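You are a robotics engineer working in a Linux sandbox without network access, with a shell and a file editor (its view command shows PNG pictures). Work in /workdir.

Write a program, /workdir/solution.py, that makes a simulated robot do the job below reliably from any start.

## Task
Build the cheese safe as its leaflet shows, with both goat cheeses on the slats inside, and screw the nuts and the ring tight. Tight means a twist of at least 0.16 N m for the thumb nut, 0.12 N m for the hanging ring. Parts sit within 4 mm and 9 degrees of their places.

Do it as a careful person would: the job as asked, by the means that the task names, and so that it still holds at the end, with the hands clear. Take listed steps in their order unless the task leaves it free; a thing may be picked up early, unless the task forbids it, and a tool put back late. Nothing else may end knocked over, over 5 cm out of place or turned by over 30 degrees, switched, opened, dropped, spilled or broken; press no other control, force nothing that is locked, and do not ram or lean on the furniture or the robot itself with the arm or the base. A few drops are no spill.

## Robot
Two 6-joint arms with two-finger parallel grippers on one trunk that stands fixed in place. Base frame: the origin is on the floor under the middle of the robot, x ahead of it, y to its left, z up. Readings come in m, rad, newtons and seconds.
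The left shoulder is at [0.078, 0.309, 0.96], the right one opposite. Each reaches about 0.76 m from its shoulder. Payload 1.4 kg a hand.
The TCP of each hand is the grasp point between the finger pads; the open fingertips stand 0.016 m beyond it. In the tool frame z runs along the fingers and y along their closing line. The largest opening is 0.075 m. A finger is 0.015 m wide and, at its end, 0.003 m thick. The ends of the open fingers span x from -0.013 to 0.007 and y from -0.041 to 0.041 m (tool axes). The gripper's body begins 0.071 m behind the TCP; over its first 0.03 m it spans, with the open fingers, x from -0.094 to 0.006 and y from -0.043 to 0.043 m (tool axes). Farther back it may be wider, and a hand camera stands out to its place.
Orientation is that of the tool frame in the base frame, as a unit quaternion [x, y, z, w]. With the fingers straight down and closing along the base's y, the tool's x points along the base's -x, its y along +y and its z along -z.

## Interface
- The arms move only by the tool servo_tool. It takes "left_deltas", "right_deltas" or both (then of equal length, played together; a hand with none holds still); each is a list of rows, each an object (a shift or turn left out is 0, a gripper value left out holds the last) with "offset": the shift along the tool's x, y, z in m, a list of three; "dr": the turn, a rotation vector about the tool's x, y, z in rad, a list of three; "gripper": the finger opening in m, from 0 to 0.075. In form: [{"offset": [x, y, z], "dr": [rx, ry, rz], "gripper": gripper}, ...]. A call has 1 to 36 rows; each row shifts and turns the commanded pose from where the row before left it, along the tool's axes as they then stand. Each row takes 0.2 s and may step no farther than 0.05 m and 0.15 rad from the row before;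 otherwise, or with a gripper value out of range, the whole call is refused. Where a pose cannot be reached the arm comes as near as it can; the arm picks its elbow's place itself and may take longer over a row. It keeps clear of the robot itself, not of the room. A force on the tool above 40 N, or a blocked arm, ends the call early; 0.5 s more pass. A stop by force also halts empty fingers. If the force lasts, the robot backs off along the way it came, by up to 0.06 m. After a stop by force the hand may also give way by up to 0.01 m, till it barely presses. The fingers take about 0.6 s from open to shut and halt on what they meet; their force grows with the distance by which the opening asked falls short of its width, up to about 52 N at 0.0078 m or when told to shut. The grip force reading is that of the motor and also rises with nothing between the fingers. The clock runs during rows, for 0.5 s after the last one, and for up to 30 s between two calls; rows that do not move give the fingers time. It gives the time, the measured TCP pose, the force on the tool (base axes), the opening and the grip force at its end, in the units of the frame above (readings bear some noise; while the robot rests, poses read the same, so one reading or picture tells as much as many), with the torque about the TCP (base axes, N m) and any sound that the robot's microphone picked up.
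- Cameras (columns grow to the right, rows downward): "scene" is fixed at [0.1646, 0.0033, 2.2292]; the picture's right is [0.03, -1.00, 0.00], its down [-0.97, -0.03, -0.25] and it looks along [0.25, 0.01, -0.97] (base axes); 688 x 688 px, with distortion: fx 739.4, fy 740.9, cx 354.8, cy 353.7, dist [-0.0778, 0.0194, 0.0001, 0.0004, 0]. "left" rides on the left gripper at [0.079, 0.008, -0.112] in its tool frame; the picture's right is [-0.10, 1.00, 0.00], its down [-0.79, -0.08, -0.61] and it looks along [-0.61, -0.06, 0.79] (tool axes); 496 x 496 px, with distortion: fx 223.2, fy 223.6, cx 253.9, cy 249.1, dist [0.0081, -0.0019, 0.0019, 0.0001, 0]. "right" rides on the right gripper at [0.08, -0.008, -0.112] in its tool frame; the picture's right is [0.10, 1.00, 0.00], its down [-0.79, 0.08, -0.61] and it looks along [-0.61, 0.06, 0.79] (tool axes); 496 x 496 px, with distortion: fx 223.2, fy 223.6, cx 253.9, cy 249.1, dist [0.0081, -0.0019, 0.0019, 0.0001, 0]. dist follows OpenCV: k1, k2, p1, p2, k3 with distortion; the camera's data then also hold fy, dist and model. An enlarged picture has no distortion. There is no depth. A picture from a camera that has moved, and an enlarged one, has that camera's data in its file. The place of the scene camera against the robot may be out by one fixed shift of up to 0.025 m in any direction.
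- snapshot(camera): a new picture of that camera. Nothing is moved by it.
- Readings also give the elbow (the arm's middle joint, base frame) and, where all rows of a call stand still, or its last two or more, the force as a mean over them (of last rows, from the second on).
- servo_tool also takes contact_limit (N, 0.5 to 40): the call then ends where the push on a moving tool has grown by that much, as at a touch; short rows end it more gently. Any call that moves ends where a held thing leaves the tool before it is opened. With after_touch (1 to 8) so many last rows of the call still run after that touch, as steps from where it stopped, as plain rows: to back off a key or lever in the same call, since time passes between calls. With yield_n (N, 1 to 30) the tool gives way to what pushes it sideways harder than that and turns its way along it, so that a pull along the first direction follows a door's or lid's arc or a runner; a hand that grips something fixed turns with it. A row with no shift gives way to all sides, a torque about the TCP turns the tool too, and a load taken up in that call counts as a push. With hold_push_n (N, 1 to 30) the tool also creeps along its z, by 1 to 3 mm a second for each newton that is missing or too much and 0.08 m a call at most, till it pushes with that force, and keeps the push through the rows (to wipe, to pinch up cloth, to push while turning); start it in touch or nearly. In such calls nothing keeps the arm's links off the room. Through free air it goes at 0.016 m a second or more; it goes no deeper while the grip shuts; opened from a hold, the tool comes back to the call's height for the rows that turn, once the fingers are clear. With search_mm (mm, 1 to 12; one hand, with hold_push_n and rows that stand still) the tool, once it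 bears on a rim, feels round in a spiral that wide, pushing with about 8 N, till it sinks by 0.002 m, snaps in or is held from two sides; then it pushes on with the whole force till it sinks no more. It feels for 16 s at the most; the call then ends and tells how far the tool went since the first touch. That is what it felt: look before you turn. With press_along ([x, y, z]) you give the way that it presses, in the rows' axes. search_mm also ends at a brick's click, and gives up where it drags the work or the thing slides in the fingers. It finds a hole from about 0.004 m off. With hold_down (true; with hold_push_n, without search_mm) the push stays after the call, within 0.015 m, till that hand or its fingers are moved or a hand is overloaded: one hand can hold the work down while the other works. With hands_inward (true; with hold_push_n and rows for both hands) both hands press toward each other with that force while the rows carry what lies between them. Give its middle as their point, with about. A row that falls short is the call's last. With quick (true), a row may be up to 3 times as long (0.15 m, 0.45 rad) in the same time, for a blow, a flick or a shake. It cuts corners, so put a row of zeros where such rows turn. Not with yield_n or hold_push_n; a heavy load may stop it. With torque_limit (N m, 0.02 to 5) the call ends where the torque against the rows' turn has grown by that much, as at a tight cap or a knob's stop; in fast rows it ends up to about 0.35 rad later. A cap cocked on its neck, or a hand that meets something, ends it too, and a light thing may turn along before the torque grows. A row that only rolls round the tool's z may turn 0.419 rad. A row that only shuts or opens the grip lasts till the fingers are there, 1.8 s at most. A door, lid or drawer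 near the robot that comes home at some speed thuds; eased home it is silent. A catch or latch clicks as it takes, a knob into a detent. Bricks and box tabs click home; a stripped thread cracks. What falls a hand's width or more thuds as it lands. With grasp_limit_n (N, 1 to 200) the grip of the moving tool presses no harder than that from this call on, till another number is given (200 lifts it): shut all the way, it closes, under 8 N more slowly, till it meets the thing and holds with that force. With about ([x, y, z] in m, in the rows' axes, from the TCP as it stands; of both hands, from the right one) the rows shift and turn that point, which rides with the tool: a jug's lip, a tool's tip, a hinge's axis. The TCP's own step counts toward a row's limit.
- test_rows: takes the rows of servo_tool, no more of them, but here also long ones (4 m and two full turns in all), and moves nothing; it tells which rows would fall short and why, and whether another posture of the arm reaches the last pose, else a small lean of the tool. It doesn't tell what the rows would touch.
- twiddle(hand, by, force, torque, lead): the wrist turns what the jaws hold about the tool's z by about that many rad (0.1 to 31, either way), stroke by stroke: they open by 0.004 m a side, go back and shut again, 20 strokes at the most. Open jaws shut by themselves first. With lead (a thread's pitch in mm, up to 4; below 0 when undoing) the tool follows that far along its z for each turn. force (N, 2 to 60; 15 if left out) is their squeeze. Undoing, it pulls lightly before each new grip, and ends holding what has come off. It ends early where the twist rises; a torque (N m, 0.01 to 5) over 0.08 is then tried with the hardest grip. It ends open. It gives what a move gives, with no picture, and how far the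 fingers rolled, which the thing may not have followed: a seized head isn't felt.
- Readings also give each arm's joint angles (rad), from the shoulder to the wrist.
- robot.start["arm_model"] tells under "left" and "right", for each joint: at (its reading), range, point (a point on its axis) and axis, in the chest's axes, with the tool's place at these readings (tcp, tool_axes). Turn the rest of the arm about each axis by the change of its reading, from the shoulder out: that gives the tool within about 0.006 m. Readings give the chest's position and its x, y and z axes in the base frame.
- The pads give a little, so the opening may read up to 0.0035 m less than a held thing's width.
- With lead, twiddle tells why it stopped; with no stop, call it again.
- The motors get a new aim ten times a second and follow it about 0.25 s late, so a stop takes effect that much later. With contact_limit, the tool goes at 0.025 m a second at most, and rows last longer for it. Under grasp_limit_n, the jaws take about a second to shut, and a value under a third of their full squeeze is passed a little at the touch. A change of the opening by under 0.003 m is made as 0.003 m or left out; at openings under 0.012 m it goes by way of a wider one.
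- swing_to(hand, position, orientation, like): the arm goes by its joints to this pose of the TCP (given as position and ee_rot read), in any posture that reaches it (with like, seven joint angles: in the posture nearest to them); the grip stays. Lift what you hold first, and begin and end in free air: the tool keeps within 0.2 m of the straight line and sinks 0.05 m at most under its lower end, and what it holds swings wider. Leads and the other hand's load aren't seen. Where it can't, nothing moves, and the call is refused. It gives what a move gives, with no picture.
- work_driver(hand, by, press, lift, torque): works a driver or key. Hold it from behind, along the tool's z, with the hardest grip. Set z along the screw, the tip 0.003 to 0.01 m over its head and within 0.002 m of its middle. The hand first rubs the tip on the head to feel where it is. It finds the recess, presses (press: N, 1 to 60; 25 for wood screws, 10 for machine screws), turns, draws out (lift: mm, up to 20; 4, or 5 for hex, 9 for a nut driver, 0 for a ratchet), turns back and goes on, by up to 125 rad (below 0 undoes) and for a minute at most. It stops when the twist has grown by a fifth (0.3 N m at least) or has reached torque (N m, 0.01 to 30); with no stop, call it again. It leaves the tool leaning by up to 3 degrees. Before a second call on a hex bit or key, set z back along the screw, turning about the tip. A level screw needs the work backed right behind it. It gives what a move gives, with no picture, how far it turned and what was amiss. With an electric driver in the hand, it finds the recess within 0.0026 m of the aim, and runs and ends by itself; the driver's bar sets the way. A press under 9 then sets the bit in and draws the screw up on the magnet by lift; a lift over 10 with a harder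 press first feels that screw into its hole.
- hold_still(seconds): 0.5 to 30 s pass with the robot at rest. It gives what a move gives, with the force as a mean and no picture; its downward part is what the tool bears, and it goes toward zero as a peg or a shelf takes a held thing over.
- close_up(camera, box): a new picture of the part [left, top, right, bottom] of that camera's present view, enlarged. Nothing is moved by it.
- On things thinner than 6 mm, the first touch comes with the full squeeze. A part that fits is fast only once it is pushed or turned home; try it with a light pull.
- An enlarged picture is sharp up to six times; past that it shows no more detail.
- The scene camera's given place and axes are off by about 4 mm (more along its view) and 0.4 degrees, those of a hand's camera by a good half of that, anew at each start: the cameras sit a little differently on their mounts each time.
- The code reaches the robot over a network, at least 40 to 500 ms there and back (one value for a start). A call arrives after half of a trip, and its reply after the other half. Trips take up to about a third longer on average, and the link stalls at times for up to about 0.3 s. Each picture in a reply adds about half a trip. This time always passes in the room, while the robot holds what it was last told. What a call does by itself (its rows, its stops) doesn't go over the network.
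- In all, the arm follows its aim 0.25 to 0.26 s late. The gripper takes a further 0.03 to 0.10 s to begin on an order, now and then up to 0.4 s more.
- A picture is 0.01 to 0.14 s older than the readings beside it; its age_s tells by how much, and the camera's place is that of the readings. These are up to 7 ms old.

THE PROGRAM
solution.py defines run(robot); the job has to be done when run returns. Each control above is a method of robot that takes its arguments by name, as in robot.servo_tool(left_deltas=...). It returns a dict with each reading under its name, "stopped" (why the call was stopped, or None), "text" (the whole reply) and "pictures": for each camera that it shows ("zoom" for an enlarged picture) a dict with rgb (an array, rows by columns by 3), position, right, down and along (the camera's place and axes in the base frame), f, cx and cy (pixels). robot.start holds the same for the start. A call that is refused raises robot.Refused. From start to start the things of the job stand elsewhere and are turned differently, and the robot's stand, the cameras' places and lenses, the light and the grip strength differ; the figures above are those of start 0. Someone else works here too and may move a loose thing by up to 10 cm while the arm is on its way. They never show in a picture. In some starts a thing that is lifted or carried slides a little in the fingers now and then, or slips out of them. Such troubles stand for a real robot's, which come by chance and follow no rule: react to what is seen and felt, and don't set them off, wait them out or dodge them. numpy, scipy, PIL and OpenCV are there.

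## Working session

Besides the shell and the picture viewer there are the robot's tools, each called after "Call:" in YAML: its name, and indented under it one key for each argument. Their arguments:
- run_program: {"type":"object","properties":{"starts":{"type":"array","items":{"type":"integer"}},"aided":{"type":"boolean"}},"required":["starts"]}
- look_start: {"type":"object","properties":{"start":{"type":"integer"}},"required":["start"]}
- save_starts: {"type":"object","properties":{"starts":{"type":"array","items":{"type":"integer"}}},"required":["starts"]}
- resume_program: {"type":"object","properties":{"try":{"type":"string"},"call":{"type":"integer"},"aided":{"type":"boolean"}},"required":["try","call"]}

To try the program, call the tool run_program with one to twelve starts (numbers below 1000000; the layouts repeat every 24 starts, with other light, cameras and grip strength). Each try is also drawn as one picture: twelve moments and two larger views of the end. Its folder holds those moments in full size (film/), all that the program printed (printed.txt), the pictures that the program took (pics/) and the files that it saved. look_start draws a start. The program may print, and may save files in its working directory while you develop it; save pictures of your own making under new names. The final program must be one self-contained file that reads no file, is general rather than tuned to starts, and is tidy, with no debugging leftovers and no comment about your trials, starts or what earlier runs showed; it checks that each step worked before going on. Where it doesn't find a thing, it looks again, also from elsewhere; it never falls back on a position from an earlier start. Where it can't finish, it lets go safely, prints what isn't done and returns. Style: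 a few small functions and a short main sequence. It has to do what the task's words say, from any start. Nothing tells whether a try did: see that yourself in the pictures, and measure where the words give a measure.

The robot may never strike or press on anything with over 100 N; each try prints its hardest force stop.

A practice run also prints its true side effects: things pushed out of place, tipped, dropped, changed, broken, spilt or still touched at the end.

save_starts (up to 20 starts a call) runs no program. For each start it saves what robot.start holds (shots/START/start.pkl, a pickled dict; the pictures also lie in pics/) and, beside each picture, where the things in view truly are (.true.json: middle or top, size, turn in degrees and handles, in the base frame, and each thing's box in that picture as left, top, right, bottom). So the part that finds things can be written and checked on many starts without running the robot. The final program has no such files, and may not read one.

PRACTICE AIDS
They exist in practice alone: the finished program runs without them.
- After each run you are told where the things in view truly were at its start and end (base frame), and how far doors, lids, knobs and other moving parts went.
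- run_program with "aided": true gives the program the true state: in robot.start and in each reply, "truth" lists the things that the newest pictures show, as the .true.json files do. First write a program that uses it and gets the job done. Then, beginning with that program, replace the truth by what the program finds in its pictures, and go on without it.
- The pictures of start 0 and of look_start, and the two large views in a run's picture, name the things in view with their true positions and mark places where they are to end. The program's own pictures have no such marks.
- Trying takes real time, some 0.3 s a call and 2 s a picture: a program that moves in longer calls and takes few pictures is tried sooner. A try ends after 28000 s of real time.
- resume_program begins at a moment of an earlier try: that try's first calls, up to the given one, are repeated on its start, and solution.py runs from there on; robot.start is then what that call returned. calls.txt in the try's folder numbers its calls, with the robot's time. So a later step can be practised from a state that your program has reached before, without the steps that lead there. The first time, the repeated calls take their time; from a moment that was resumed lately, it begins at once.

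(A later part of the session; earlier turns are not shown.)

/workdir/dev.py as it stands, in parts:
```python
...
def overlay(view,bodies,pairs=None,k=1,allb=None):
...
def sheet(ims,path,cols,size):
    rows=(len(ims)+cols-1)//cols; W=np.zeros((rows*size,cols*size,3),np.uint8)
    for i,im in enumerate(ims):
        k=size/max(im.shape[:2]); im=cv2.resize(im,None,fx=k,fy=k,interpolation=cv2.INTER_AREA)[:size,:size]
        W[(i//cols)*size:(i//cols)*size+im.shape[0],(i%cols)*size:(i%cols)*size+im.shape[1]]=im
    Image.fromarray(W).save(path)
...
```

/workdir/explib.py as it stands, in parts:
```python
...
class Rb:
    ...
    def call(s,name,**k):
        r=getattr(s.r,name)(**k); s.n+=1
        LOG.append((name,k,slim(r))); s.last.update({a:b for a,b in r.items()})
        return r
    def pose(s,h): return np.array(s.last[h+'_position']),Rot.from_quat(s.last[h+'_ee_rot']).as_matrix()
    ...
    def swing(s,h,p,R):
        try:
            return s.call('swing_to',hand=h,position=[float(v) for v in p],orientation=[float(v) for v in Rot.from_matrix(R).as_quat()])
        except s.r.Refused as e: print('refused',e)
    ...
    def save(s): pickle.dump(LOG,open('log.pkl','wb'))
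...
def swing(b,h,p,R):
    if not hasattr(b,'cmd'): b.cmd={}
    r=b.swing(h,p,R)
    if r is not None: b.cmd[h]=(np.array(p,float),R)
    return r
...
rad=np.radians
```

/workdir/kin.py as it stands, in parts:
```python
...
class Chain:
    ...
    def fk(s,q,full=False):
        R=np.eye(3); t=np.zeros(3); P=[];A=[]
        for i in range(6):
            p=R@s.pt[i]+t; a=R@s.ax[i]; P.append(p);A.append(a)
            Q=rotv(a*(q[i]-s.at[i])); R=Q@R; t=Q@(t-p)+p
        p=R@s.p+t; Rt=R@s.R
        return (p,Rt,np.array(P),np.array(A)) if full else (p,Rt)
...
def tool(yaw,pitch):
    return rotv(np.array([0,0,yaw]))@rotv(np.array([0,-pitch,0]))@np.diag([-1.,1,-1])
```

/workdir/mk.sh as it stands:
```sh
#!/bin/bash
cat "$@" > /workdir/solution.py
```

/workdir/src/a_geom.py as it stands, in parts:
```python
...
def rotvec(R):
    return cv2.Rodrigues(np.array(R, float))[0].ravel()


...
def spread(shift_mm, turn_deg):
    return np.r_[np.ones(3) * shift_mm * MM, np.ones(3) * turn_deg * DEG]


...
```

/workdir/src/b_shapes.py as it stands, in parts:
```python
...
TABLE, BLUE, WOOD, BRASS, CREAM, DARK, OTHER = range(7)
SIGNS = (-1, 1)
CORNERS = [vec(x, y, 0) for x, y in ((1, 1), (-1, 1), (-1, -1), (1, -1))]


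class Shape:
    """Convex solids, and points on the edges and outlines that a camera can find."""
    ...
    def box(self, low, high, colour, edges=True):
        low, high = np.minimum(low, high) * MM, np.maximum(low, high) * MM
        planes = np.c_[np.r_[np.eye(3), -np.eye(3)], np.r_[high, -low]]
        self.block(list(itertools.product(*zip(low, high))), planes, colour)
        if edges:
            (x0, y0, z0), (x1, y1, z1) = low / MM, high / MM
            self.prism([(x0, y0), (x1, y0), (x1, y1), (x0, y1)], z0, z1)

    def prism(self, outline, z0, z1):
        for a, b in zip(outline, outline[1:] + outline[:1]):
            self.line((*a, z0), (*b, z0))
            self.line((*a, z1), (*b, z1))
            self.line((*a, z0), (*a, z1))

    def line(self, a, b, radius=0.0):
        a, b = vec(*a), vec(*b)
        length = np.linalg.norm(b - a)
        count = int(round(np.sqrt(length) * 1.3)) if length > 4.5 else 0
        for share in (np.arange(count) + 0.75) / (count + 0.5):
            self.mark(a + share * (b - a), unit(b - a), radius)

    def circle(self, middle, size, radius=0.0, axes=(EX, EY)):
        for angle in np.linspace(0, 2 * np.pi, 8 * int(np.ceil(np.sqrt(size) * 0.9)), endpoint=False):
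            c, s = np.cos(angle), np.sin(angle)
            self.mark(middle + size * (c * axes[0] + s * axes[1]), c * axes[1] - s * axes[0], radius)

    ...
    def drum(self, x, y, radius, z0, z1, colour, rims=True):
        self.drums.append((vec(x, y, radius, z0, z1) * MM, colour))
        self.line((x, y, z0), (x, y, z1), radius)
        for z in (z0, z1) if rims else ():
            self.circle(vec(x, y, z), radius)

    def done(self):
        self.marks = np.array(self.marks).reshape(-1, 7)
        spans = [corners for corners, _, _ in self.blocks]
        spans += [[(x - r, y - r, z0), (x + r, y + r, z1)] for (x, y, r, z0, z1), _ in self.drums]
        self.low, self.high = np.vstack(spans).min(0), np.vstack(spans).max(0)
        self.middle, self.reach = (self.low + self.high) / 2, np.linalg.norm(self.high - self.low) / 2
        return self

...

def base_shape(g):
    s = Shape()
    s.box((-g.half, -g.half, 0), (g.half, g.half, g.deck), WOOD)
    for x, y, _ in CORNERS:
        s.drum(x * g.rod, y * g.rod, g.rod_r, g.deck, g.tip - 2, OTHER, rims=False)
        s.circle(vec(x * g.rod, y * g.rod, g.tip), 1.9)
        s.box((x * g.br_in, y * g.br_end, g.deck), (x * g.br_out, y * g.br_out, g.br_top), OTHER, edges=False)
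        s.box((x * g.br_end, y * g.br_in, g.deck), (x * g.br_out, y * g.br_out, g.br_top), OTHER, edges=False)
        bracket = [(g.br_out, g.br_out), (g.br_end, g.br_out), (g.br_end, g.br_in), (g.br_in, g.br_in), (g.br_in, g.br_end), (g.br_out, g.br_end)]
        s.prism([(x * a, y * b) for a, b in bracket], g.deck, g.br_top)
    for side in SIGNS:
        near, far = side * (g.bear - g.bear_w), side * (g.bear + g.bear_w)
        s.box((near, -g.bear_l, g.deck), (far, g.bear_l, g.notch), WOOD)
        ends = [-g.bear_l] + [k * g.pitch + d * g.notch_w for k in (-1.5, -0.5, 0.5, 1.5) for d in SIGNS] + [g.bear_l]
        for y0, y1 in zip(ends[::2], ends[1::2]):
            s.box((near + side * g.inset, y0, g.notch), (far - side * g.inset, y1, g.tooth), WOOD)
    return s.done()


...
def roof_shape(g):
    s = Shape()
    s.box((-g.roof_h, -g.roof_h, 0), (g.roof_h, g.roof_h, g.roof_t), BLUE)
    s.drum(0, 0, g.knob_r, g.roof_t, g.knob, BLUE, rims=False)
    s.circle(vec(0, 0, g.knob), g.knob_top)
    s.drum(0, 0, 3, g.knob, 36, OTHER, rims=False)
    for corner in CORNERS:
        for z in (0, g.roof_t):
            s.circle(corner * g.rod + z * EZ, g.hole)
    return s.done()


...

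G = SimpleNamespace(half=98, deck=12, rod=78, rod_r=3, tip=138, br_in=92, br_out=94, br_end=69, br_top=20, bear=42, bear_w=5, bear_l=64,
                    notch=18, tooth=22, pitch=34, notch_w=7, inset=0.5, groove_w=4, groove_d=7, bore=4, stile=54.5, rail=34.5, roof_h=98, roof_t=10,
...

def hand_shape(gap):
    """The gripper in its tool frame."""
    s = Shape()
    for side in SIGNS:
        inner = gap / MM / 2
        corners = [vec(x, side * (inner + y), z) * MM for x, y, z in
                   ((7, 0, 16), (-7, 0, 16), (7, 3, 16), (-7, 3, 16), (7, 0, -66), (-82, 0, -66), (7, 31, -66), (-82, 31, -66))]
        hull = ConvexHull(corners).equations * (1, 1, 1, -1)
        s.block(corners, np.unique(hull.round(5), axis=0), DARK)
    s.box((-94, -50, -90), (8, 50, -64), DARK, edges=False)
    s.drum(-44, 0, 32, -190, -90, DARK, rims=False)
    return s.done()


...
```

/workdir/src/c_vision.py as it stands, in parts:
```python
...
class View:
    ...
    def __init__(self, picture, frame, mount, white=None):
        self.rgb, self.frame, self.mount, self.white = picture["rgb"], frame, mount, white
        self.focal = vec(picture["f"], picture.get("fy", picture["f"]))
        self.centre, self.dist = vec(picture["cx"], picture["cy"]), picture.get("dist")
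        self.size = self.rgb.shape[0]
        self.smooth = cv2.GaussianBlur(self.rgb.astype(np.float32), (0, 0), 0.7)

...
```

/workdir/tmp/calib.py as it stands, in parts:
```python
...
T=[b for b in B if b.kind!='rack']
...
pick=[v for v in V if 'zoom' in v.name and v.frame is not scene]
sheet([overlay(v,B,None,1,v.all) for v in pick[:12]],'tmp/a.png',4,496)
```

View /workdir/tmp/m0.png

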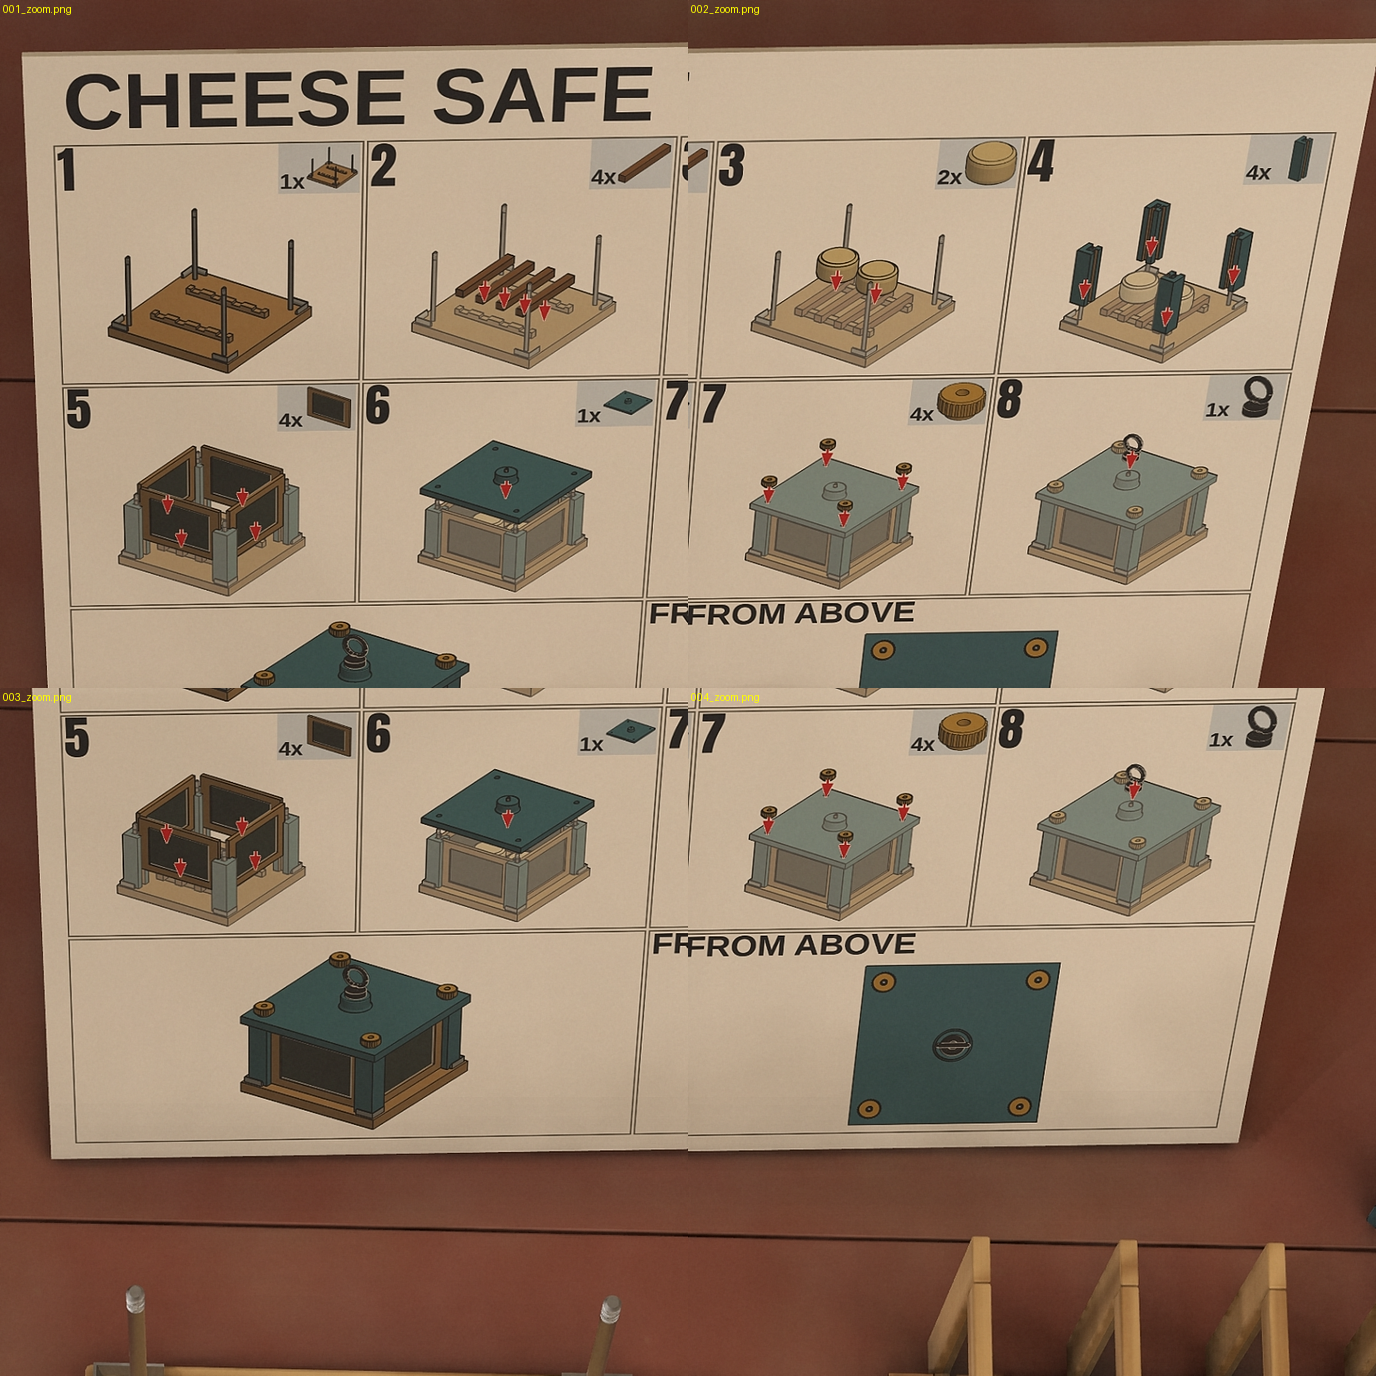

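```bash
cd /workdir; python3 - <<'E'
s=open('src/b_shapes.py').read()
s=s.replace("s.box((-g.half, -g.half, 0), (g.half, g.half, g.deck), WOOD)","s.box((-g.half, -g.half, g.foot), (g.half, g.half, g.deck), WOOD)")
s=s.replace("s.drum(0, 0, 3, g.knob, 36, OTHER, rims=False)","s.drum(0, 0, 3, g.knob, 37, OTHER, rims=False)")
a=s.index("G = SimpleNamespace("); b=s.index("BUILD = ")
s=s[:a]+"""G = SimpleNamespace(half=98, foot=3, deck=18, rod=78.3, rod_r=3, tip=141, br_in=92.4, br_out=94.5, br_end=69, br_top=26, bear=42.2, bear_w=4.5, bear_l=64.1,
                    notch=24, tooth=29, pitch=33.6, notch_w=7, inset=0, groove_w=4, groove_d=7, bore=4, stile=53.3, rail=37.1, roof_h=98.3, roof_t=12,
                    knob_r=18, knob_top=17.6, knob=29, hole=3.8, collar_r=13, collar=9, eye=14.7, eye_z=30, wire=3, cheese_r=28.2, cheese_h=31.6, nut_r=12, nut_0=4.2, boss=8, nut_top=11, cheese_top=27.2, cheese_0=1.4, cheese_low=27.4,
                    nut_h=14, nut_hole=3.1)
"""+s[b:]
open('src/b_shapes.py','w').write(s)
s=open('src/c_vision.py').read()
s=s.replace('vec(picture["cx"], picture["cy"]), picture.get("dist")','vec(picture["cx"], picture["cy"]) - 0.5, picture.get("dist")')
open('src/c_vision.py','w').write(s)
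E
time python3 tmp/calib.py | tail -9; python3 - <<'E'
import pickle,numpy as np
np.set_printoptions(precision=4,suppress=True,linewidth=150)
import sys; sys.path.insert(0,'/workdir')
from kin import *
for n in (0,5):
  s=pickle.load(open(f'/workdir/shots/{n}/start.pkl','rb'))
  for h in('left','right'):
    c=Chain(s,h); p,R,P,A=c.fk(np.zeros(6),True); print(n,h,p,R.round(3).tolist()); print(np.c_[P,A,c.lim])
E
```

```text
6 (np.float64(0.7036448513670026), 107531) [-0.0051  0.0136]
7 (np.float64(0.6999347562388529), 108696) [-0.0056  0.0389]
8 (np.float64(0.7067639183423022), 108331) [-0.0018  0.0587]
9 (np.float64(0.7078292619057294), 108102) [0.0031 0.0749]
{'half': 98.17, 'foot': 5.43, 'deck': 18.99, 'rod': 78.21, 'rod_r': 2.84, 'tip': 139.68, 'br_in': 93.69, 'br_out': 94.77, 'br_end': 69.93, 'br_top': 28.91, 'bear': 42.09, 'bear_w': 4.3, 'bear_l': 63.99, 'notch': 26.35, 'tooth': 29.42, 'pitch': 33.47, 'notch_w': 7.14, 'inset': -0.08, 'groove_w': 4.06, 'groove_d': 7.03, 'bore': 3.99, 'stile': 53.29, 'rail': 37.12, 'roof_h': 98.27, 'roof_t': 11.82, 'knob_r': 18.11, 'knob_top': 17.65, 'knob': 28.76, 'hole': 3.8, 'collar_r': 13.01, 'collar': 9.11, 'eye': 14.72, 'eye_z': 30.14, 'wire': 3.07, 'cheese_r': 28.21, 'cheese_h': 31.38, 'nut_r': 12.06, 'nut_0': 3.94, 'boss': 8.0, 'nut_top': 11.42, 'cheese_top': 27.18, 'cheese_0': 3.23, 'cheese_low': 26.42, 'nut_h': 13.65, 'nut_hole': 3.02}
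[[ 0.2079 -0.262   0.9424  0.4429]
 [-0.9765 -0.1115  0.1844 -0.0964]
 [ 0.0568 -0.9586 -0.279   0.7545]
 [ 0.      0.      0.      1.    ]] [ 0.6204 -0.0499  0.74  ] [ 0.0039 -0.0143 -0.0032 -0.001   0.0005 -0.0073]
0 left [0.0641 0.1337 1.5429] [[1.0, -0.0, -0.0], [-0.0, -0.0, -1.0], [0.0, 1.0, -0.0]]
[[ 0.0602  0.3     0.919   0.      0.     -1.     -2.5831  3.0194]
 [ 0.0802  0.3     0.9599  0.      1.      0.     -1.5359  2.0595]
 [ 0.0802  0.2999  1.2239  0.      1.      0.      0.0349  3.0543]
 [ 0.0202  0.3     1.4689  0.      1.      0.     -1.5359  1.5359]
 [-0.0194  0.3     1.5429 -1.      0.     -0.0001  0.0349  3.1067]
 [ 0.0201  0.2647  1.5429  0.      1.      0.     -2.0595  2.0595]]
0 right [ 0.0642 -0.1337  1.5429] [[1.0, -0.0, -0.0], [0.0, -0.0, 1.0], [-0.0, -1.0, -0.0]]
[[ 0.0602 -0.3     0.919   0.      0.      1.     -2.5831  3.0194]
 [ 0.0802 -0.3     0.9599  0.      1.      0.     -1.5359  2.0595]
 [ 0.0802 -0.3     1.2239  0.      1.     -0.      0.0349  3.0543]
 [ 0.0202 -0.2999  1.469   0.      1.     -0.     -1.5359  1.5359]
 [-0.0193 -0.3     1.5429  1.      0.     -0.0001  0.0349  3.1067]
 [ 0.0203 -0.2647  1.5429 -0.0001  1.     -0.0001 -2.0595  2.0595]]
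5 left [0.064  0.1336 1.543 ] [[1.0, -0.0, 0.0], [0.0, 0.0, -1.0], [0.0, 1.0, 0.0]]
[[ 0.06    0.3     0.9192  0.      0.     -1.     -2.5831  3.0194]
 [ 0.08    0.3     0.9601 -0.      1.      0.     -1.5359  2.0595]
 [ 0.08    0.3     1.2241 -0.      1.      0.      0.0349  3.0543]
 [ 0.02    0.3     1.4691 -0.      1.      0.     -1.5359  1.5359]
 [-0.0195  0.3     1.5431 -1.     -0.     -0.      0.0349  3.1067]
 [ 0.0201  0.2646  1.5431 -0.0001  1.     -0.0001 -2.0595  2.0595]]
5 right [ 0.064  -0.1337  1.5432] [[1.0, -0.0, -0.0], [0.0, 0.0, 1.0], [-0.0, -1.0, 0.0]]
[[ 0.06   -0.3     0.9192  0.      0.      1.     -2.5831  3.0194]
 [ 0.08   -0.3     0.9601 -0.      1.      0.     -1.5359  2.0595]
 [ 0.08   -0.3     1.2241 -0.      1.      0.      0.0349  3.0543]
 [ 0.02   -0.2999  1.4691 -0.      1.      0.     -1.5359  1.5359]
 [-0.0195 -0.3     1.5431  1.      0.      0.      0.0349  3.1067]
 [ 0.0201 -0.2647  1.5431 -0.0001  1.      0.0001 -2.0595  2.0595]]
real	0m56.373s
user	0m55.712s
sys	0m0.669s
```

View /workdir/tmp/a.png

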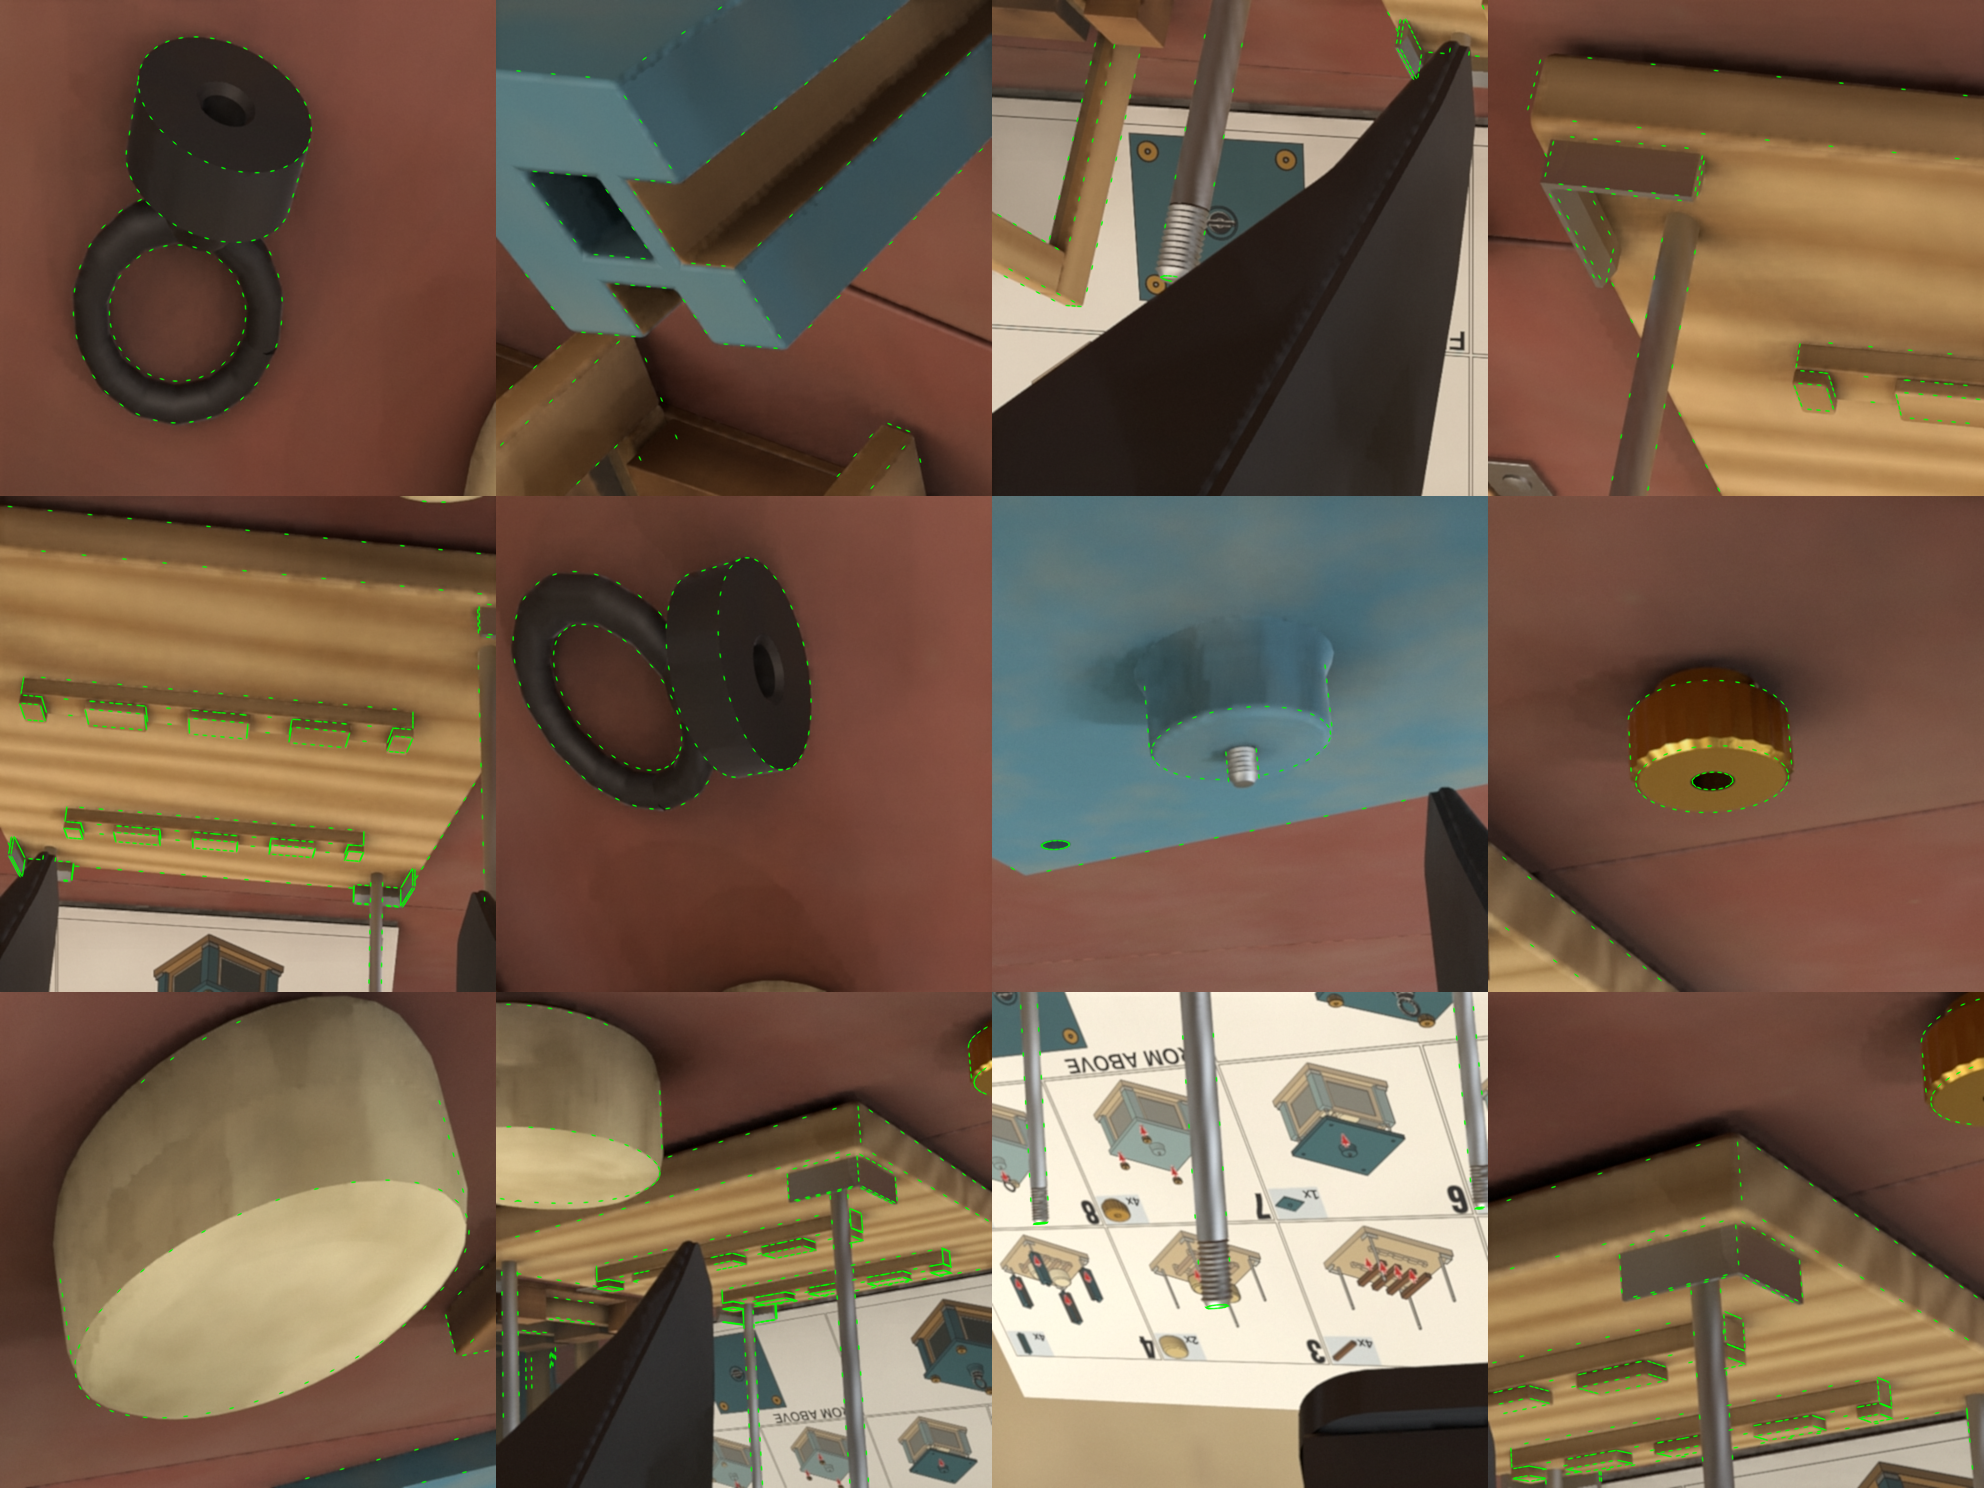

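```bash
cd /workdir; python3 - <<'E'
s=open('src/b_shapes.py').read()
a=s.index("G = SimpleNamespace("); b=s.index("BUILD = ")
s=s[:a]+"""G = SimpleNamespace(half=98.1, foot=5.4, deck=19.5, rod=78.2, rod_r=2.9, tip=140, br_in=93, br_out=94.8, br_end=70, br_top=29, bear=42.1, bear_w=4.3, bear_l=64,
                    notch=25.5, tooth=29.4, pitch=33.5, notch_w=7, inset=0, groove_w=4, groove_d=7, bore=4, stile=53.3, rail=37.1, roof_h=98.3, roof_t=12,
                    knob_r=18, knob_top=17.6, knob=29, hole=3.8, collar_r=13, collar=15.5, eye=14.7, eye_z=30, wire=3, cheese_r=28.2, cheese_h=31.6, nut_r=12, nut_0=4.2, boss=8, nut_top=11.4, cheese_top=27.2, cheese_0=2.5, cheese_low=27,
                    nut_h=14, nut_hole=3.1)
"""+s[b:]
open('src/b_shapes.py','w').write(s)
s=open('tmp/calib.py').read()
s=s.replace("sheet([overlay(v,B,None,1,v.all) for v in pick[:12]],'tmp/a.png',4,496)","sheet([overlay(pick[i],B,None,2,pick[i].all) for i in (3,4)],'tmp/a.png',2,992)")
open('tmp/calib.py','w').write(s)
E
python3 tmp/calib.py | tail -6
cat > tmp/arm.py <<'E'
exec(open('/workdir/dev.py').read())
import kin
from scipy.optimize import least_squares
D=pickle.load(open('tmp/fix1.pkl','rb')); st=pickle.load(open('shots/0/start.pkl','rb'))
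for h in ('left','right'):
    c=kin.Chain(st,h); d=[o for o in D if o['h']==h]
    Q=np.array([np.array(o['q'])[kin.J] for o in d]); print(h,len(d),Q.min(0),Q.max(0))
    E=[];F=[];prev=None
    for o,q in zip(d,Q):
        p,R,P,A=c.fk(q,True); Tr=o['Tr']; T=o['T']
        e=np.r_[T[:3,3]-Tr[:3,3],rotvec(T[:3,:3]@Tr[:3,:3].T)]
        Jm=np.vstack([np.cross(A,p-P).T,A.T])
        cm=[(P[1]+P[2])/2,(P[2]+P[3])/2,P[4],p-R[:,2]*0.1-R[:,0]*0.035]; ms=[1.0,0.8,0.7,0.8]; first=[1,2,3,5]
        tau=np.array([sum(np.cross(cc-P[j],vec(0,0,-9.81*m))@A[j] for cc,m,f in zip(cm,ms,first) if f>=j) for j in range(6)])
        sg=np.sign(q-prev) if prev is not None else 0*q; prev=q
        M=np.zeros((6,6)); M[:3,:3]=R; M[3:,3:]=R; cam=R@o['mount'][:3,3]; M[:3,3:]=np.cross(R.T,-cam).T
        F.append(dict(off=Jm,flex=Jm*tau,back=Jm*np.tanh(tau/0.3),dirn=Jm*sg,mount=M,scale=Jm*(q-Q.mean(0)),fk=np.r_[p-Tr[:3,3],rotvec(R@Tr[:3,:3].T)])); E.append(e)
    E=np.array(E); print('fk vs read',np.abs([f['fk'] for f in F]).max(0)); print('raw rms',np.sqrt((E**2).mean(0))/spread(1,1))
    W=1/spread(0.7,0.15)
    pr=dict(off=2*DEG,flex=0.5*DEG,back=0.5*DEG,dirn=0.3*DEG,mount=spread(2,0.3),scale=1*DEG)
    for names in (['off'],['off','mount'],['off','mount','flex'],['off','mount','flex','back'],['off','mount','flex','dirn'],['off','mount','flex','scale'],['off','mount','flex','back','dirn','scale']):
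        A=np.vstack([np.hstack([f[n] for n in names])*W[:,None] for f in F]); b=(E*W).ravel(); P=np.concatenate([np.ones(6)*pr[n] for n in names])
        x=np.linalg.solve(A.T@A+np.diag(P**-2.),A.T@b); r=(b-A@x).reshape(-1,6)/W
        print(names,(np.sqrt((r**2).mean(0))/spread(1,1)).round(2))
        if len(names) in (3,6): print((x.reshape(-1,6)/np.array([spread(1,1) if n=='mount' else np.ones(6)*DEG for n in names])).round(2))
E
PYTHONPATH=. python3 tmp/arm.py
```

```text
9 (np.float64(0.7069044137845129), 109871) [0.017  0.0999]
{'half': 98.13, 'foot': 5.38, 'deck': 19.25, 'rod': 78.21, 'rod_r': 2.83, 'tip': 139.68, 'br_in': 94.54, 'br_out': 94.82, 'br_end': 69.98, 'br_top': 29.35, 'bear': 42.1, 'bear_w': 4.3, 'bear_l': 63.98, 'notch': 26.65, 'tooth': 29.5, 'pitch': 33.43, 'notch_w': 7.15, 'inset': -0.14, 'groove_w': 4.06, 'groove_d': 7.03, 'bore': 3.99, 'stile': 53.29, 'rail': 37.09, 'roof_h': 98.27, 'roof_t': 11.86, 'knob_r': 18.11, 'knob_top': 17.64, 'knob': 28.8, 'hole': 3.8, 'collar_r': 13.01, 'collar': 14.34, 'eye': 14.72, 'eye_z': 30.11, 'wire': 3.08, 'cheese_r': 28.22, 'cheese_h': 31.37, 'nut_r': 12.11, 'nut_0': 4.25, 'boss': 8.0, 'nut_top': 11.98, 'cheese_top': 27.17, 'cheese_0': 2.46, 'cheese_low': 27.31, 'nut_h': 13.0, 'nut_hole': 3.07}
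[[ 0.2072 -0.2606  0.943   0.4428]
 [-0.9767 -0.1107  0.184  -0.0963]
 [ 0.0564 -0.9591 -0.2774  0.7544]
 [ 0.      0.      0.      1.    ]] [ 0.6204 -0.0499  0.74  ] [ 0.0038 -0.0143 -0.003  -0.001   0.0002 -0.0073]Traceback (most recent call last):
  File "/workdir/tmp/arm.py", line 1, in <module>
    exec(open('/workdir/dev.py').read())
    ~~~~^^^^^^^^^^^^^^^^^^^^^^^^^^^^^^^^
  File "<string>", line 2, in <module>
  File "<string>", line 10, in <module>
ModuleNotFoundError: No module named 'cv2'
```

View /workdir/tmp/a.png

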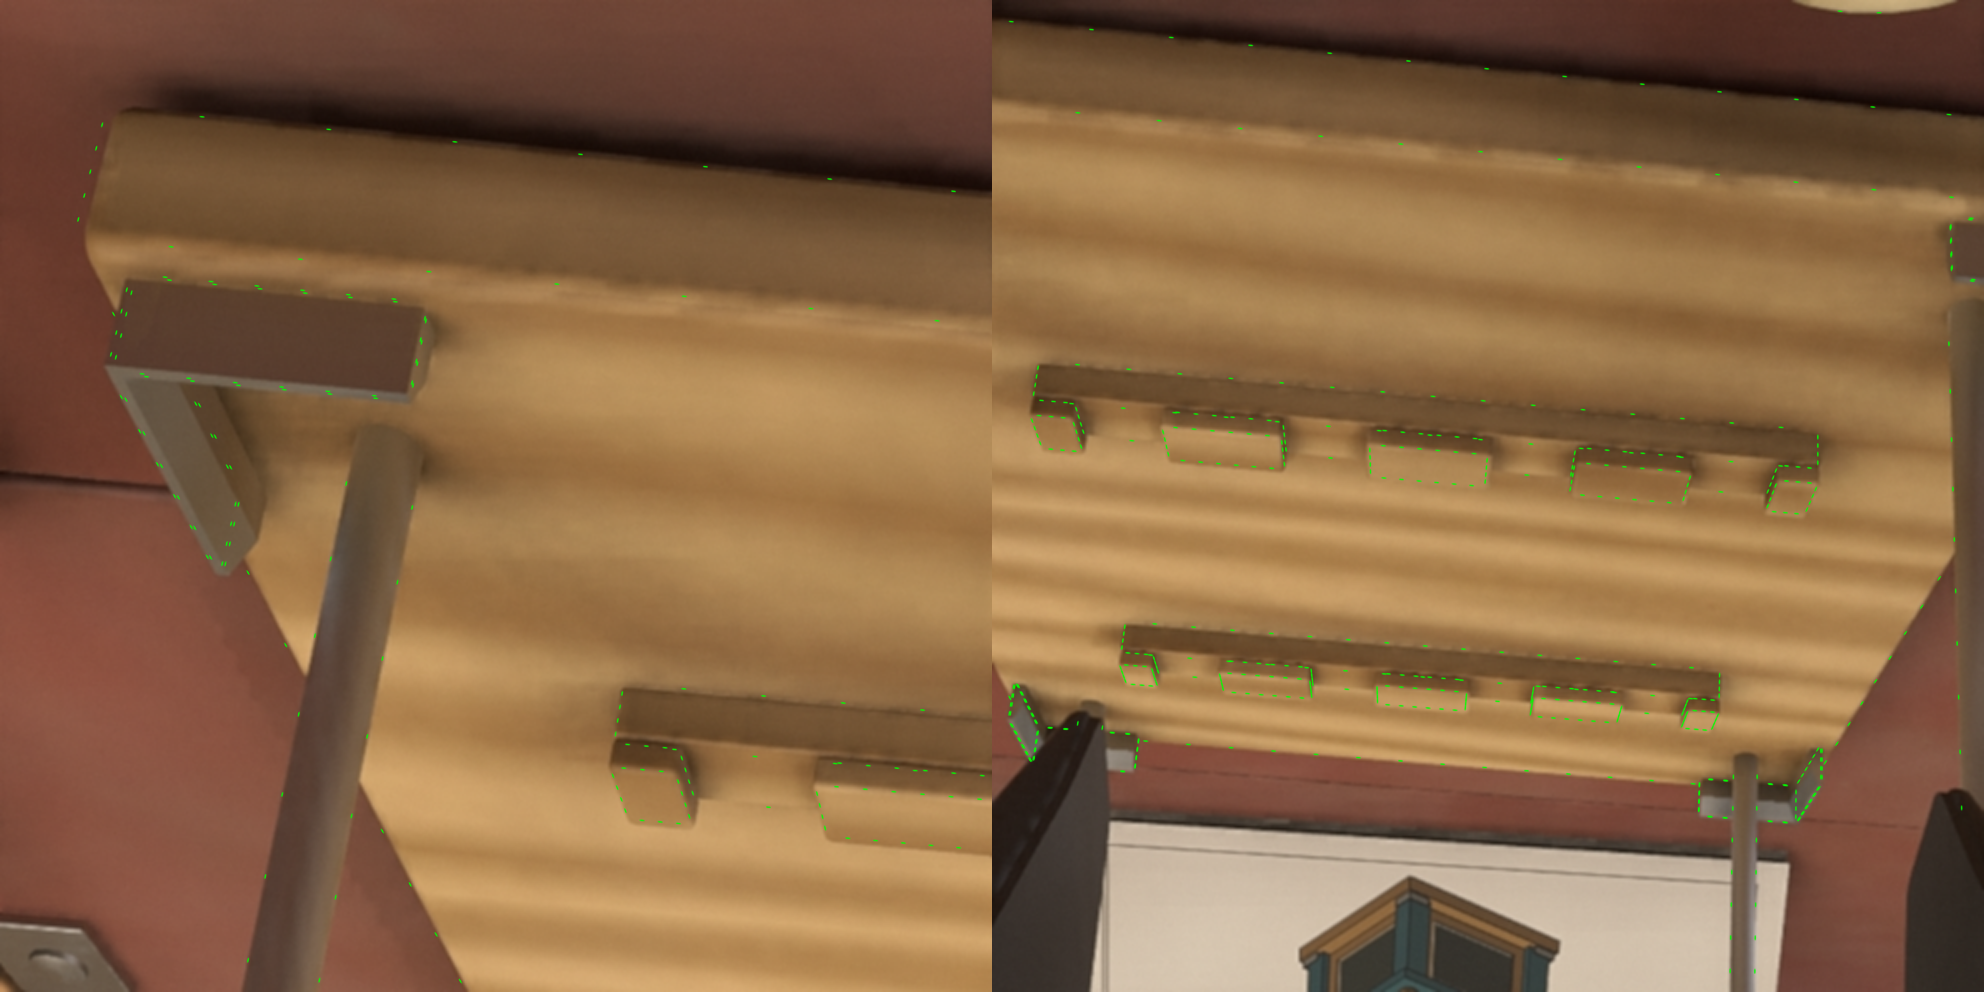

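```bash
cd /workdir; cp src/b_shapes.py tmp/b_shapes_param.py; python3 - <<'E'
s=open('src/b_shapes.py').read()
a=s.index("def base_shape(g)"); b=s.index("def hand_shape")
s=s[:a]+'''def base_shape():
    s = Shape()
    s.box((-98.1, -98.1, 5.4), (98.1, 98.1, 19.4), WOOD)
    for x, y, _ in CORNERS:
        s.drum(x * 78.1, y * 78.1, 2.9, 20, 138, OTHER, rims=False)
        s.circle(vec(x * 78.1, y * 78.1, 139.8), 1.9)
        s.box((x * 92, y * 70, 20), (x * 95, y * 95, 29.7), OTHER, edges=False)
        s.box((x * 70, y * 92, 20), (x * 95, y * 95, 29.7), OTHER, edges=False)
        s.prism([(x * a, y * b) for a, b in ((95, 95), (70, 95), (70, 92), (92, 92), (92, 70), (95, 70))], 20, 29.7)
    ends = [-64] + [y / MM + side * 7.15 for y in NOTCHES for side in SIGNS] + [64]
    for side in SIGNS:
        s.box((side * 37.8, -64, 19.7), (side * 46.4, 64, 26.3), WOOD)
        for y0, y1 in zip(ends[::2], ends[1::2]):
            s.box((side * 37.8, y0, 26.3), (side * 46.4, y1, 29.6), WOOD)
    return s.done()


def post_shape():
    s = Shape()
    s.box((-13, -13, 0), (13, 13, 100), BLUE, edges=False)
    s.prism([(-13, -13), (13, -13), (13, -4), (7, -4), (7, 4), (13, 4), (13, 13), (4, 13), (4, 7), (-4, 7), (-4, 13), (-13, 13)], 0, 100)
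    s.prism([(-4, -4), (4, -4), (4, 4), (-4, 4)], 0, 100)
    return s.done()


def panel_shape():
    s = Shape()
    for side in SIGNS:
        s.box((side * 53.3, -3, 0), (side * 69.5, 3, 99), WOOD, edges=False)
        s.box((-53.3, -3, 49.5 + side * 37.1), (53.3, 3, 49.5 + side * 49.5), WOOD, edges=False)
        for face in (-3, 3):
            s.line((side * 53.3, face, 12.4), (side * 53.3, face, 86.6))
            s.line((-53.3, face, 49.5 + side * 37.1), (53.3, face, 49.5 + side * 37.1))
    s.prism([(-69.5, -3), (69.5, -3), (69.5, 3), (-69.5, 3)], 0, 99)
    return s.done()


def roof_shape():
    s = Shape()
    s.box((-98.2, -98.2, 0), (98.2, 98.2, 11.9), BLUE)
    s.drum(0, 0, 18.1, 12, 28.8, BLUE, rims=False)
    s.circle(vec(0, 0, 28.8), 17.6)
    s.drum(0, 0, 2.9, 29, 36.5, OTHER, rims=False)
    for corner in CORNERS:
        for z in (0, 11.9):
            s.circle(corner * 78.1 + z * EZ, 3.8)
    return s.done()


def ring_shape():
    s = Shape()
    s.drum(0, 0, 13, 0, 14.3, DARK)
    s.circle(vec(0, 0, 30.1), 14.7, 3.05, (EX, EZ))
    for angle in np.arange(16) * np.pi / 8:
        middle = vec(14.7 * np.cos(angle), 0, 30.1 + 14.7 * np.sin(angle))
        s.box(middle - 2.4, middle + 2.4, DARK, edges=False)
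    return s.done()


def slat_shape():
    s = Shape()
    s.box((-58, -6, 0), (58, 6, 12), WOOD)
    return s.done()


def cheese_shape():
    s = Shape()
    s.drum(0, 0, 28.2, 6, 26, CREAM, rims=False)
    s.drums.append((vec(0, 0, 27.2, 0, 31.4) * MM, CREAM))
    s.circle(vec(0, 0, 31.4), 27.2)
    s.circle(vec(0, 0, 2.5), 27.3)
    return s.done()


def nut_shape():
    s = Shape()
    s.drum(0, 0, 12.05, 4.2, 13, BRASS, rims=False)
    s.drum(0, 0, 8, 0, 4.2, BRASS, rims=False)
    s.circle(vec(0, 0, 4.2), 12.05)
    s.circle(vec(0, 0, 13.4), 11.7)
    s.circle(vec(0, 0, 13.8), 3.05)
    return s.done()


def rack_shape():
    s = Shape()
    s.box((-45, -92, 0), (45, 92, 4), WOOD, edges=False)
    for side in SIGNS:
        s.box((side * 25, -92, 4), (side * 45, 92, 24), WOOD, edges=False)
    return s.done()


SHAPES = dict(base=base_shape(), post=post_shape(), panel=panel_shape(), roof=roof_shape(), ring=ring_shape(), slat=slat_shape(),
              cheese=cheese_shape(), nut=nut_shape(), rack=rack_shape())


'''+s[b:]
s=s.replace("for x, y in ((1, 1), (-1, 1), (-1, -1), (1, -1))]\n","for x, y in ((1, 1), (-1, 1), (-1, -1), (1, -1))]\nNOTCHES = vec(-1.5, -0.5, 0.5, 1.5) * 33.4 * MM\n")
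open('src/b_shapes.py','w').write(s)
E
sed -i 's/^import kin/sys.path.insert(0,"\/workdir"); import kin/' tmp/arm.py; python3 tmp/arm.py
```

```text
left 36 [-0.302  0.101  0.604 -0.49   1.07  -1.136] [0.567 0.866 2.182 1.45  1.84  1.03 ]
fk vs read [0.0005 0.0009 0.0009 0.0024 0.0024 0.0022]
raw rms [1.3439 1.483  0.9074 1.4602 0.5241 1.7815]
['off'] [1.42 1.08 0.66 0.18 0.15 0.16]
['off', 'mount'] [1.06 0.9  0.5  0.17 0.15 0.16]
['off', 'mount', 'flex'] [1.   0.91 0.47 0.16 0.14 0.15]
[[ 0.8   0.22 -0.69  0.03  2.32  1.81]
 [ 0.77  1.05 -1.15  0.03 -0.11 -0.09]
 [ 0.    0.01  0.06  0.28  1.01  0.  ]]
['off', 'mount', 'flex', 'back'] [1.   0.92 0.47 0.15 0.14 0.14]
['off', 'mount', 'flex', 'dirn'] [0.98 0.76 0.43 0.16 0.14 0.14]
['off', 'mount', 'flex', 'scale'] [0.96 0.88 0.44 0.16 0.14 0.14]
['off', 'mount', 'flex', 'back', 'dirn', 'scale'] [0.96 0.76 0.4  0.16 0.14 0.14]
[[ 0.8   0.14 -0.92  0.03  2.33  1.81]
 [ 0.76  1.07 -0.93  0.03 -0.15 -0.09]
 [ 0.    0.02  0.1   0.36  0.06  0.  ]
 [ 0.    0.01 -0.06  0.01  0.32  0.  ]
 [-0.05 -0.04 -0.01  0.01  0.01 -0.03]
 [-0.1   0.16  0.14  0.1  -0.19 -0.04]]
right 35 [-0.176  0.314  0.417  0.517  1.018 -1.203] [0.7   0.963 1.684 1.534 2.189 1.148]
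fk vs read [0.0007 0.0005 0.0008 0.0017 0.003  0.0022]
raw rms [2.101  3.7428 3.3255 0.6295 1.2307 1.0999]
['off'] [1.25 3.13 1.4  0.26 0.29 0.15]
['off', 'mount'] [1.07 1.84 1.53 0.2  0.16 0.13]
['off', 'mount', 'flex'] [0.92 1.84 0.97 0.2  0.16 0.12]
[[ 0.49 -2.33  1.95 -1.23  0.97  1.24]
 [-3.29 -0.41  2.47  0.37  0.08  0.04]
 [ 0.    0.12 -0.16  0.41  1.02  0.  ]]
['off', 'mount', 'flex', 'back'] [0.9  1.82 0.97 0.21 0.16 0.12]
['off', 'mount', 'flex', 'dirn'] [0.89 1.8  0.9  0.2  0.16 0.13]
['off', 'mount', 'flex', 'scale'] [0.78 1.   0.95 0.2  0.16 0.18]
['off', 'mount', 'flex', 'back', 'dirn', 'scale'] [0.79 0.94 0.89 0.2  0.16 0.17]
[[ 0.49 -2.91  2.17 -1.21  0.94  1.23]
 [-3.38 -0.4   2.98  0.37  0.04  0.05]
 [ 0.    0.2  -0.23  0.39 -0.06 -0.  ]
 [ 0.   -0.18  0.14  0.07  0.09 -0.01]
 [-0.05  0.05  0.   -0.03 -0.02 -0.01]
 [ 0.68 -0.53 -0.05 -0.07 -0.35 -0.  ]]
```

```bash
cd /workdir; cat > e6.py <<'E'
def proj(p,P):
    d=np.array(P)-p['position']; z=d@p['along']; x=d@p['right']/z; y=d@p['down']/z
    k1,k2=p['dist'][:2]; r2=x*x+y*y; g=1+k1*r2+k2*r2*r2
    return np.stack([p['f']*x*g+p['cx'],p['f']*y*g+p['cy']],-1)
def run(robot):
    b=Rb(robot); t0=time.time()
    try:
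        for h,s in (('left',1),('right',-1)):
            swing(b,h,[0.22,s*0.55,1.02],tool(s*rad(60),0))
        p=b.call('snapshot',camera='scene')['pictures']['scene']
        for k in ('position','right','down','along'): p[k]=np.array(p[k])
        for x in (0.40,0.72):
            for y in (0.4,0,-0.4):
                uv=proj(p,[[x+a,y+c,z] for a in (-.25,.25) for c in (-.25,.25) for z in (.74,)])
                c=(uv.min(0)+uv.max(0))/2; r=min((uv.max(0)-uv.min(0)).max()/2,170); c=np.clip(c,r,688-r)
                b.call('close_up',camera='scene',box=[int(c[0]-r),int(c[1]-r),int(c[0]+r),int(c[1]+r)])
        for h,s in (('left',1),('right',-1)):
            for P,yaw,pitch in (([0.33,s*0.28,1.0],-s*25,0),([0.42,s*0.08,1.0],s*25,5),([0.45,s*0.35,1.0],-s*65,15)):
                swing(b,h,P,tool(rad(yaw),rad(pitch)))
                b.call('snapshot',camera=h)
                p_,R_=b.pose(h); print(h,((p_-P)*1000).round(1),np.degrees(Rot.from_matrix(R_@tool(rad(yaw),rad(pitch)).T).as_rotvec()).round(1),end='; ')
            b.call('close_up',camera=h,box=[160,170,350,360])
            swing(b,h,[0.22,s*0.55,1.02],tool(s*rad(60),0))
    finally:
        b.save(); print('real',round(time.time()-t0),'sim',b.last['time_s'])
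E
./mk.sh kin.py explib.py e6.py; python3 - <<'E'
import pickle,numpy as np
for o in pickle.load(open('/workdir/tmp/fix0.pkl','rb'))[::5]: print(o['f'][-14:],np.exp(o['white']).round())
E
```

```text
/009_right.png [108.  66.  52.]
/021_right.png [114.  69.  54.]
/034_right.png [103.  63.  49.]
/047_right.png [108.  66.  52.]
/059_right.png [113.  68.  54.]
/071_right.png [109.  65.  52.]
/083_right.png [91. 54. 43.]
s/098_left.png [132.  85.  70.]
s/109_left.png [122.  81.  67.]
s/121_left.png [123.  80.  66.]
s/133_left.png [118.  78.  64.]
s/144_left.png [128.  82.  68.]
s/155_left.png [124.  82.  68.]
```

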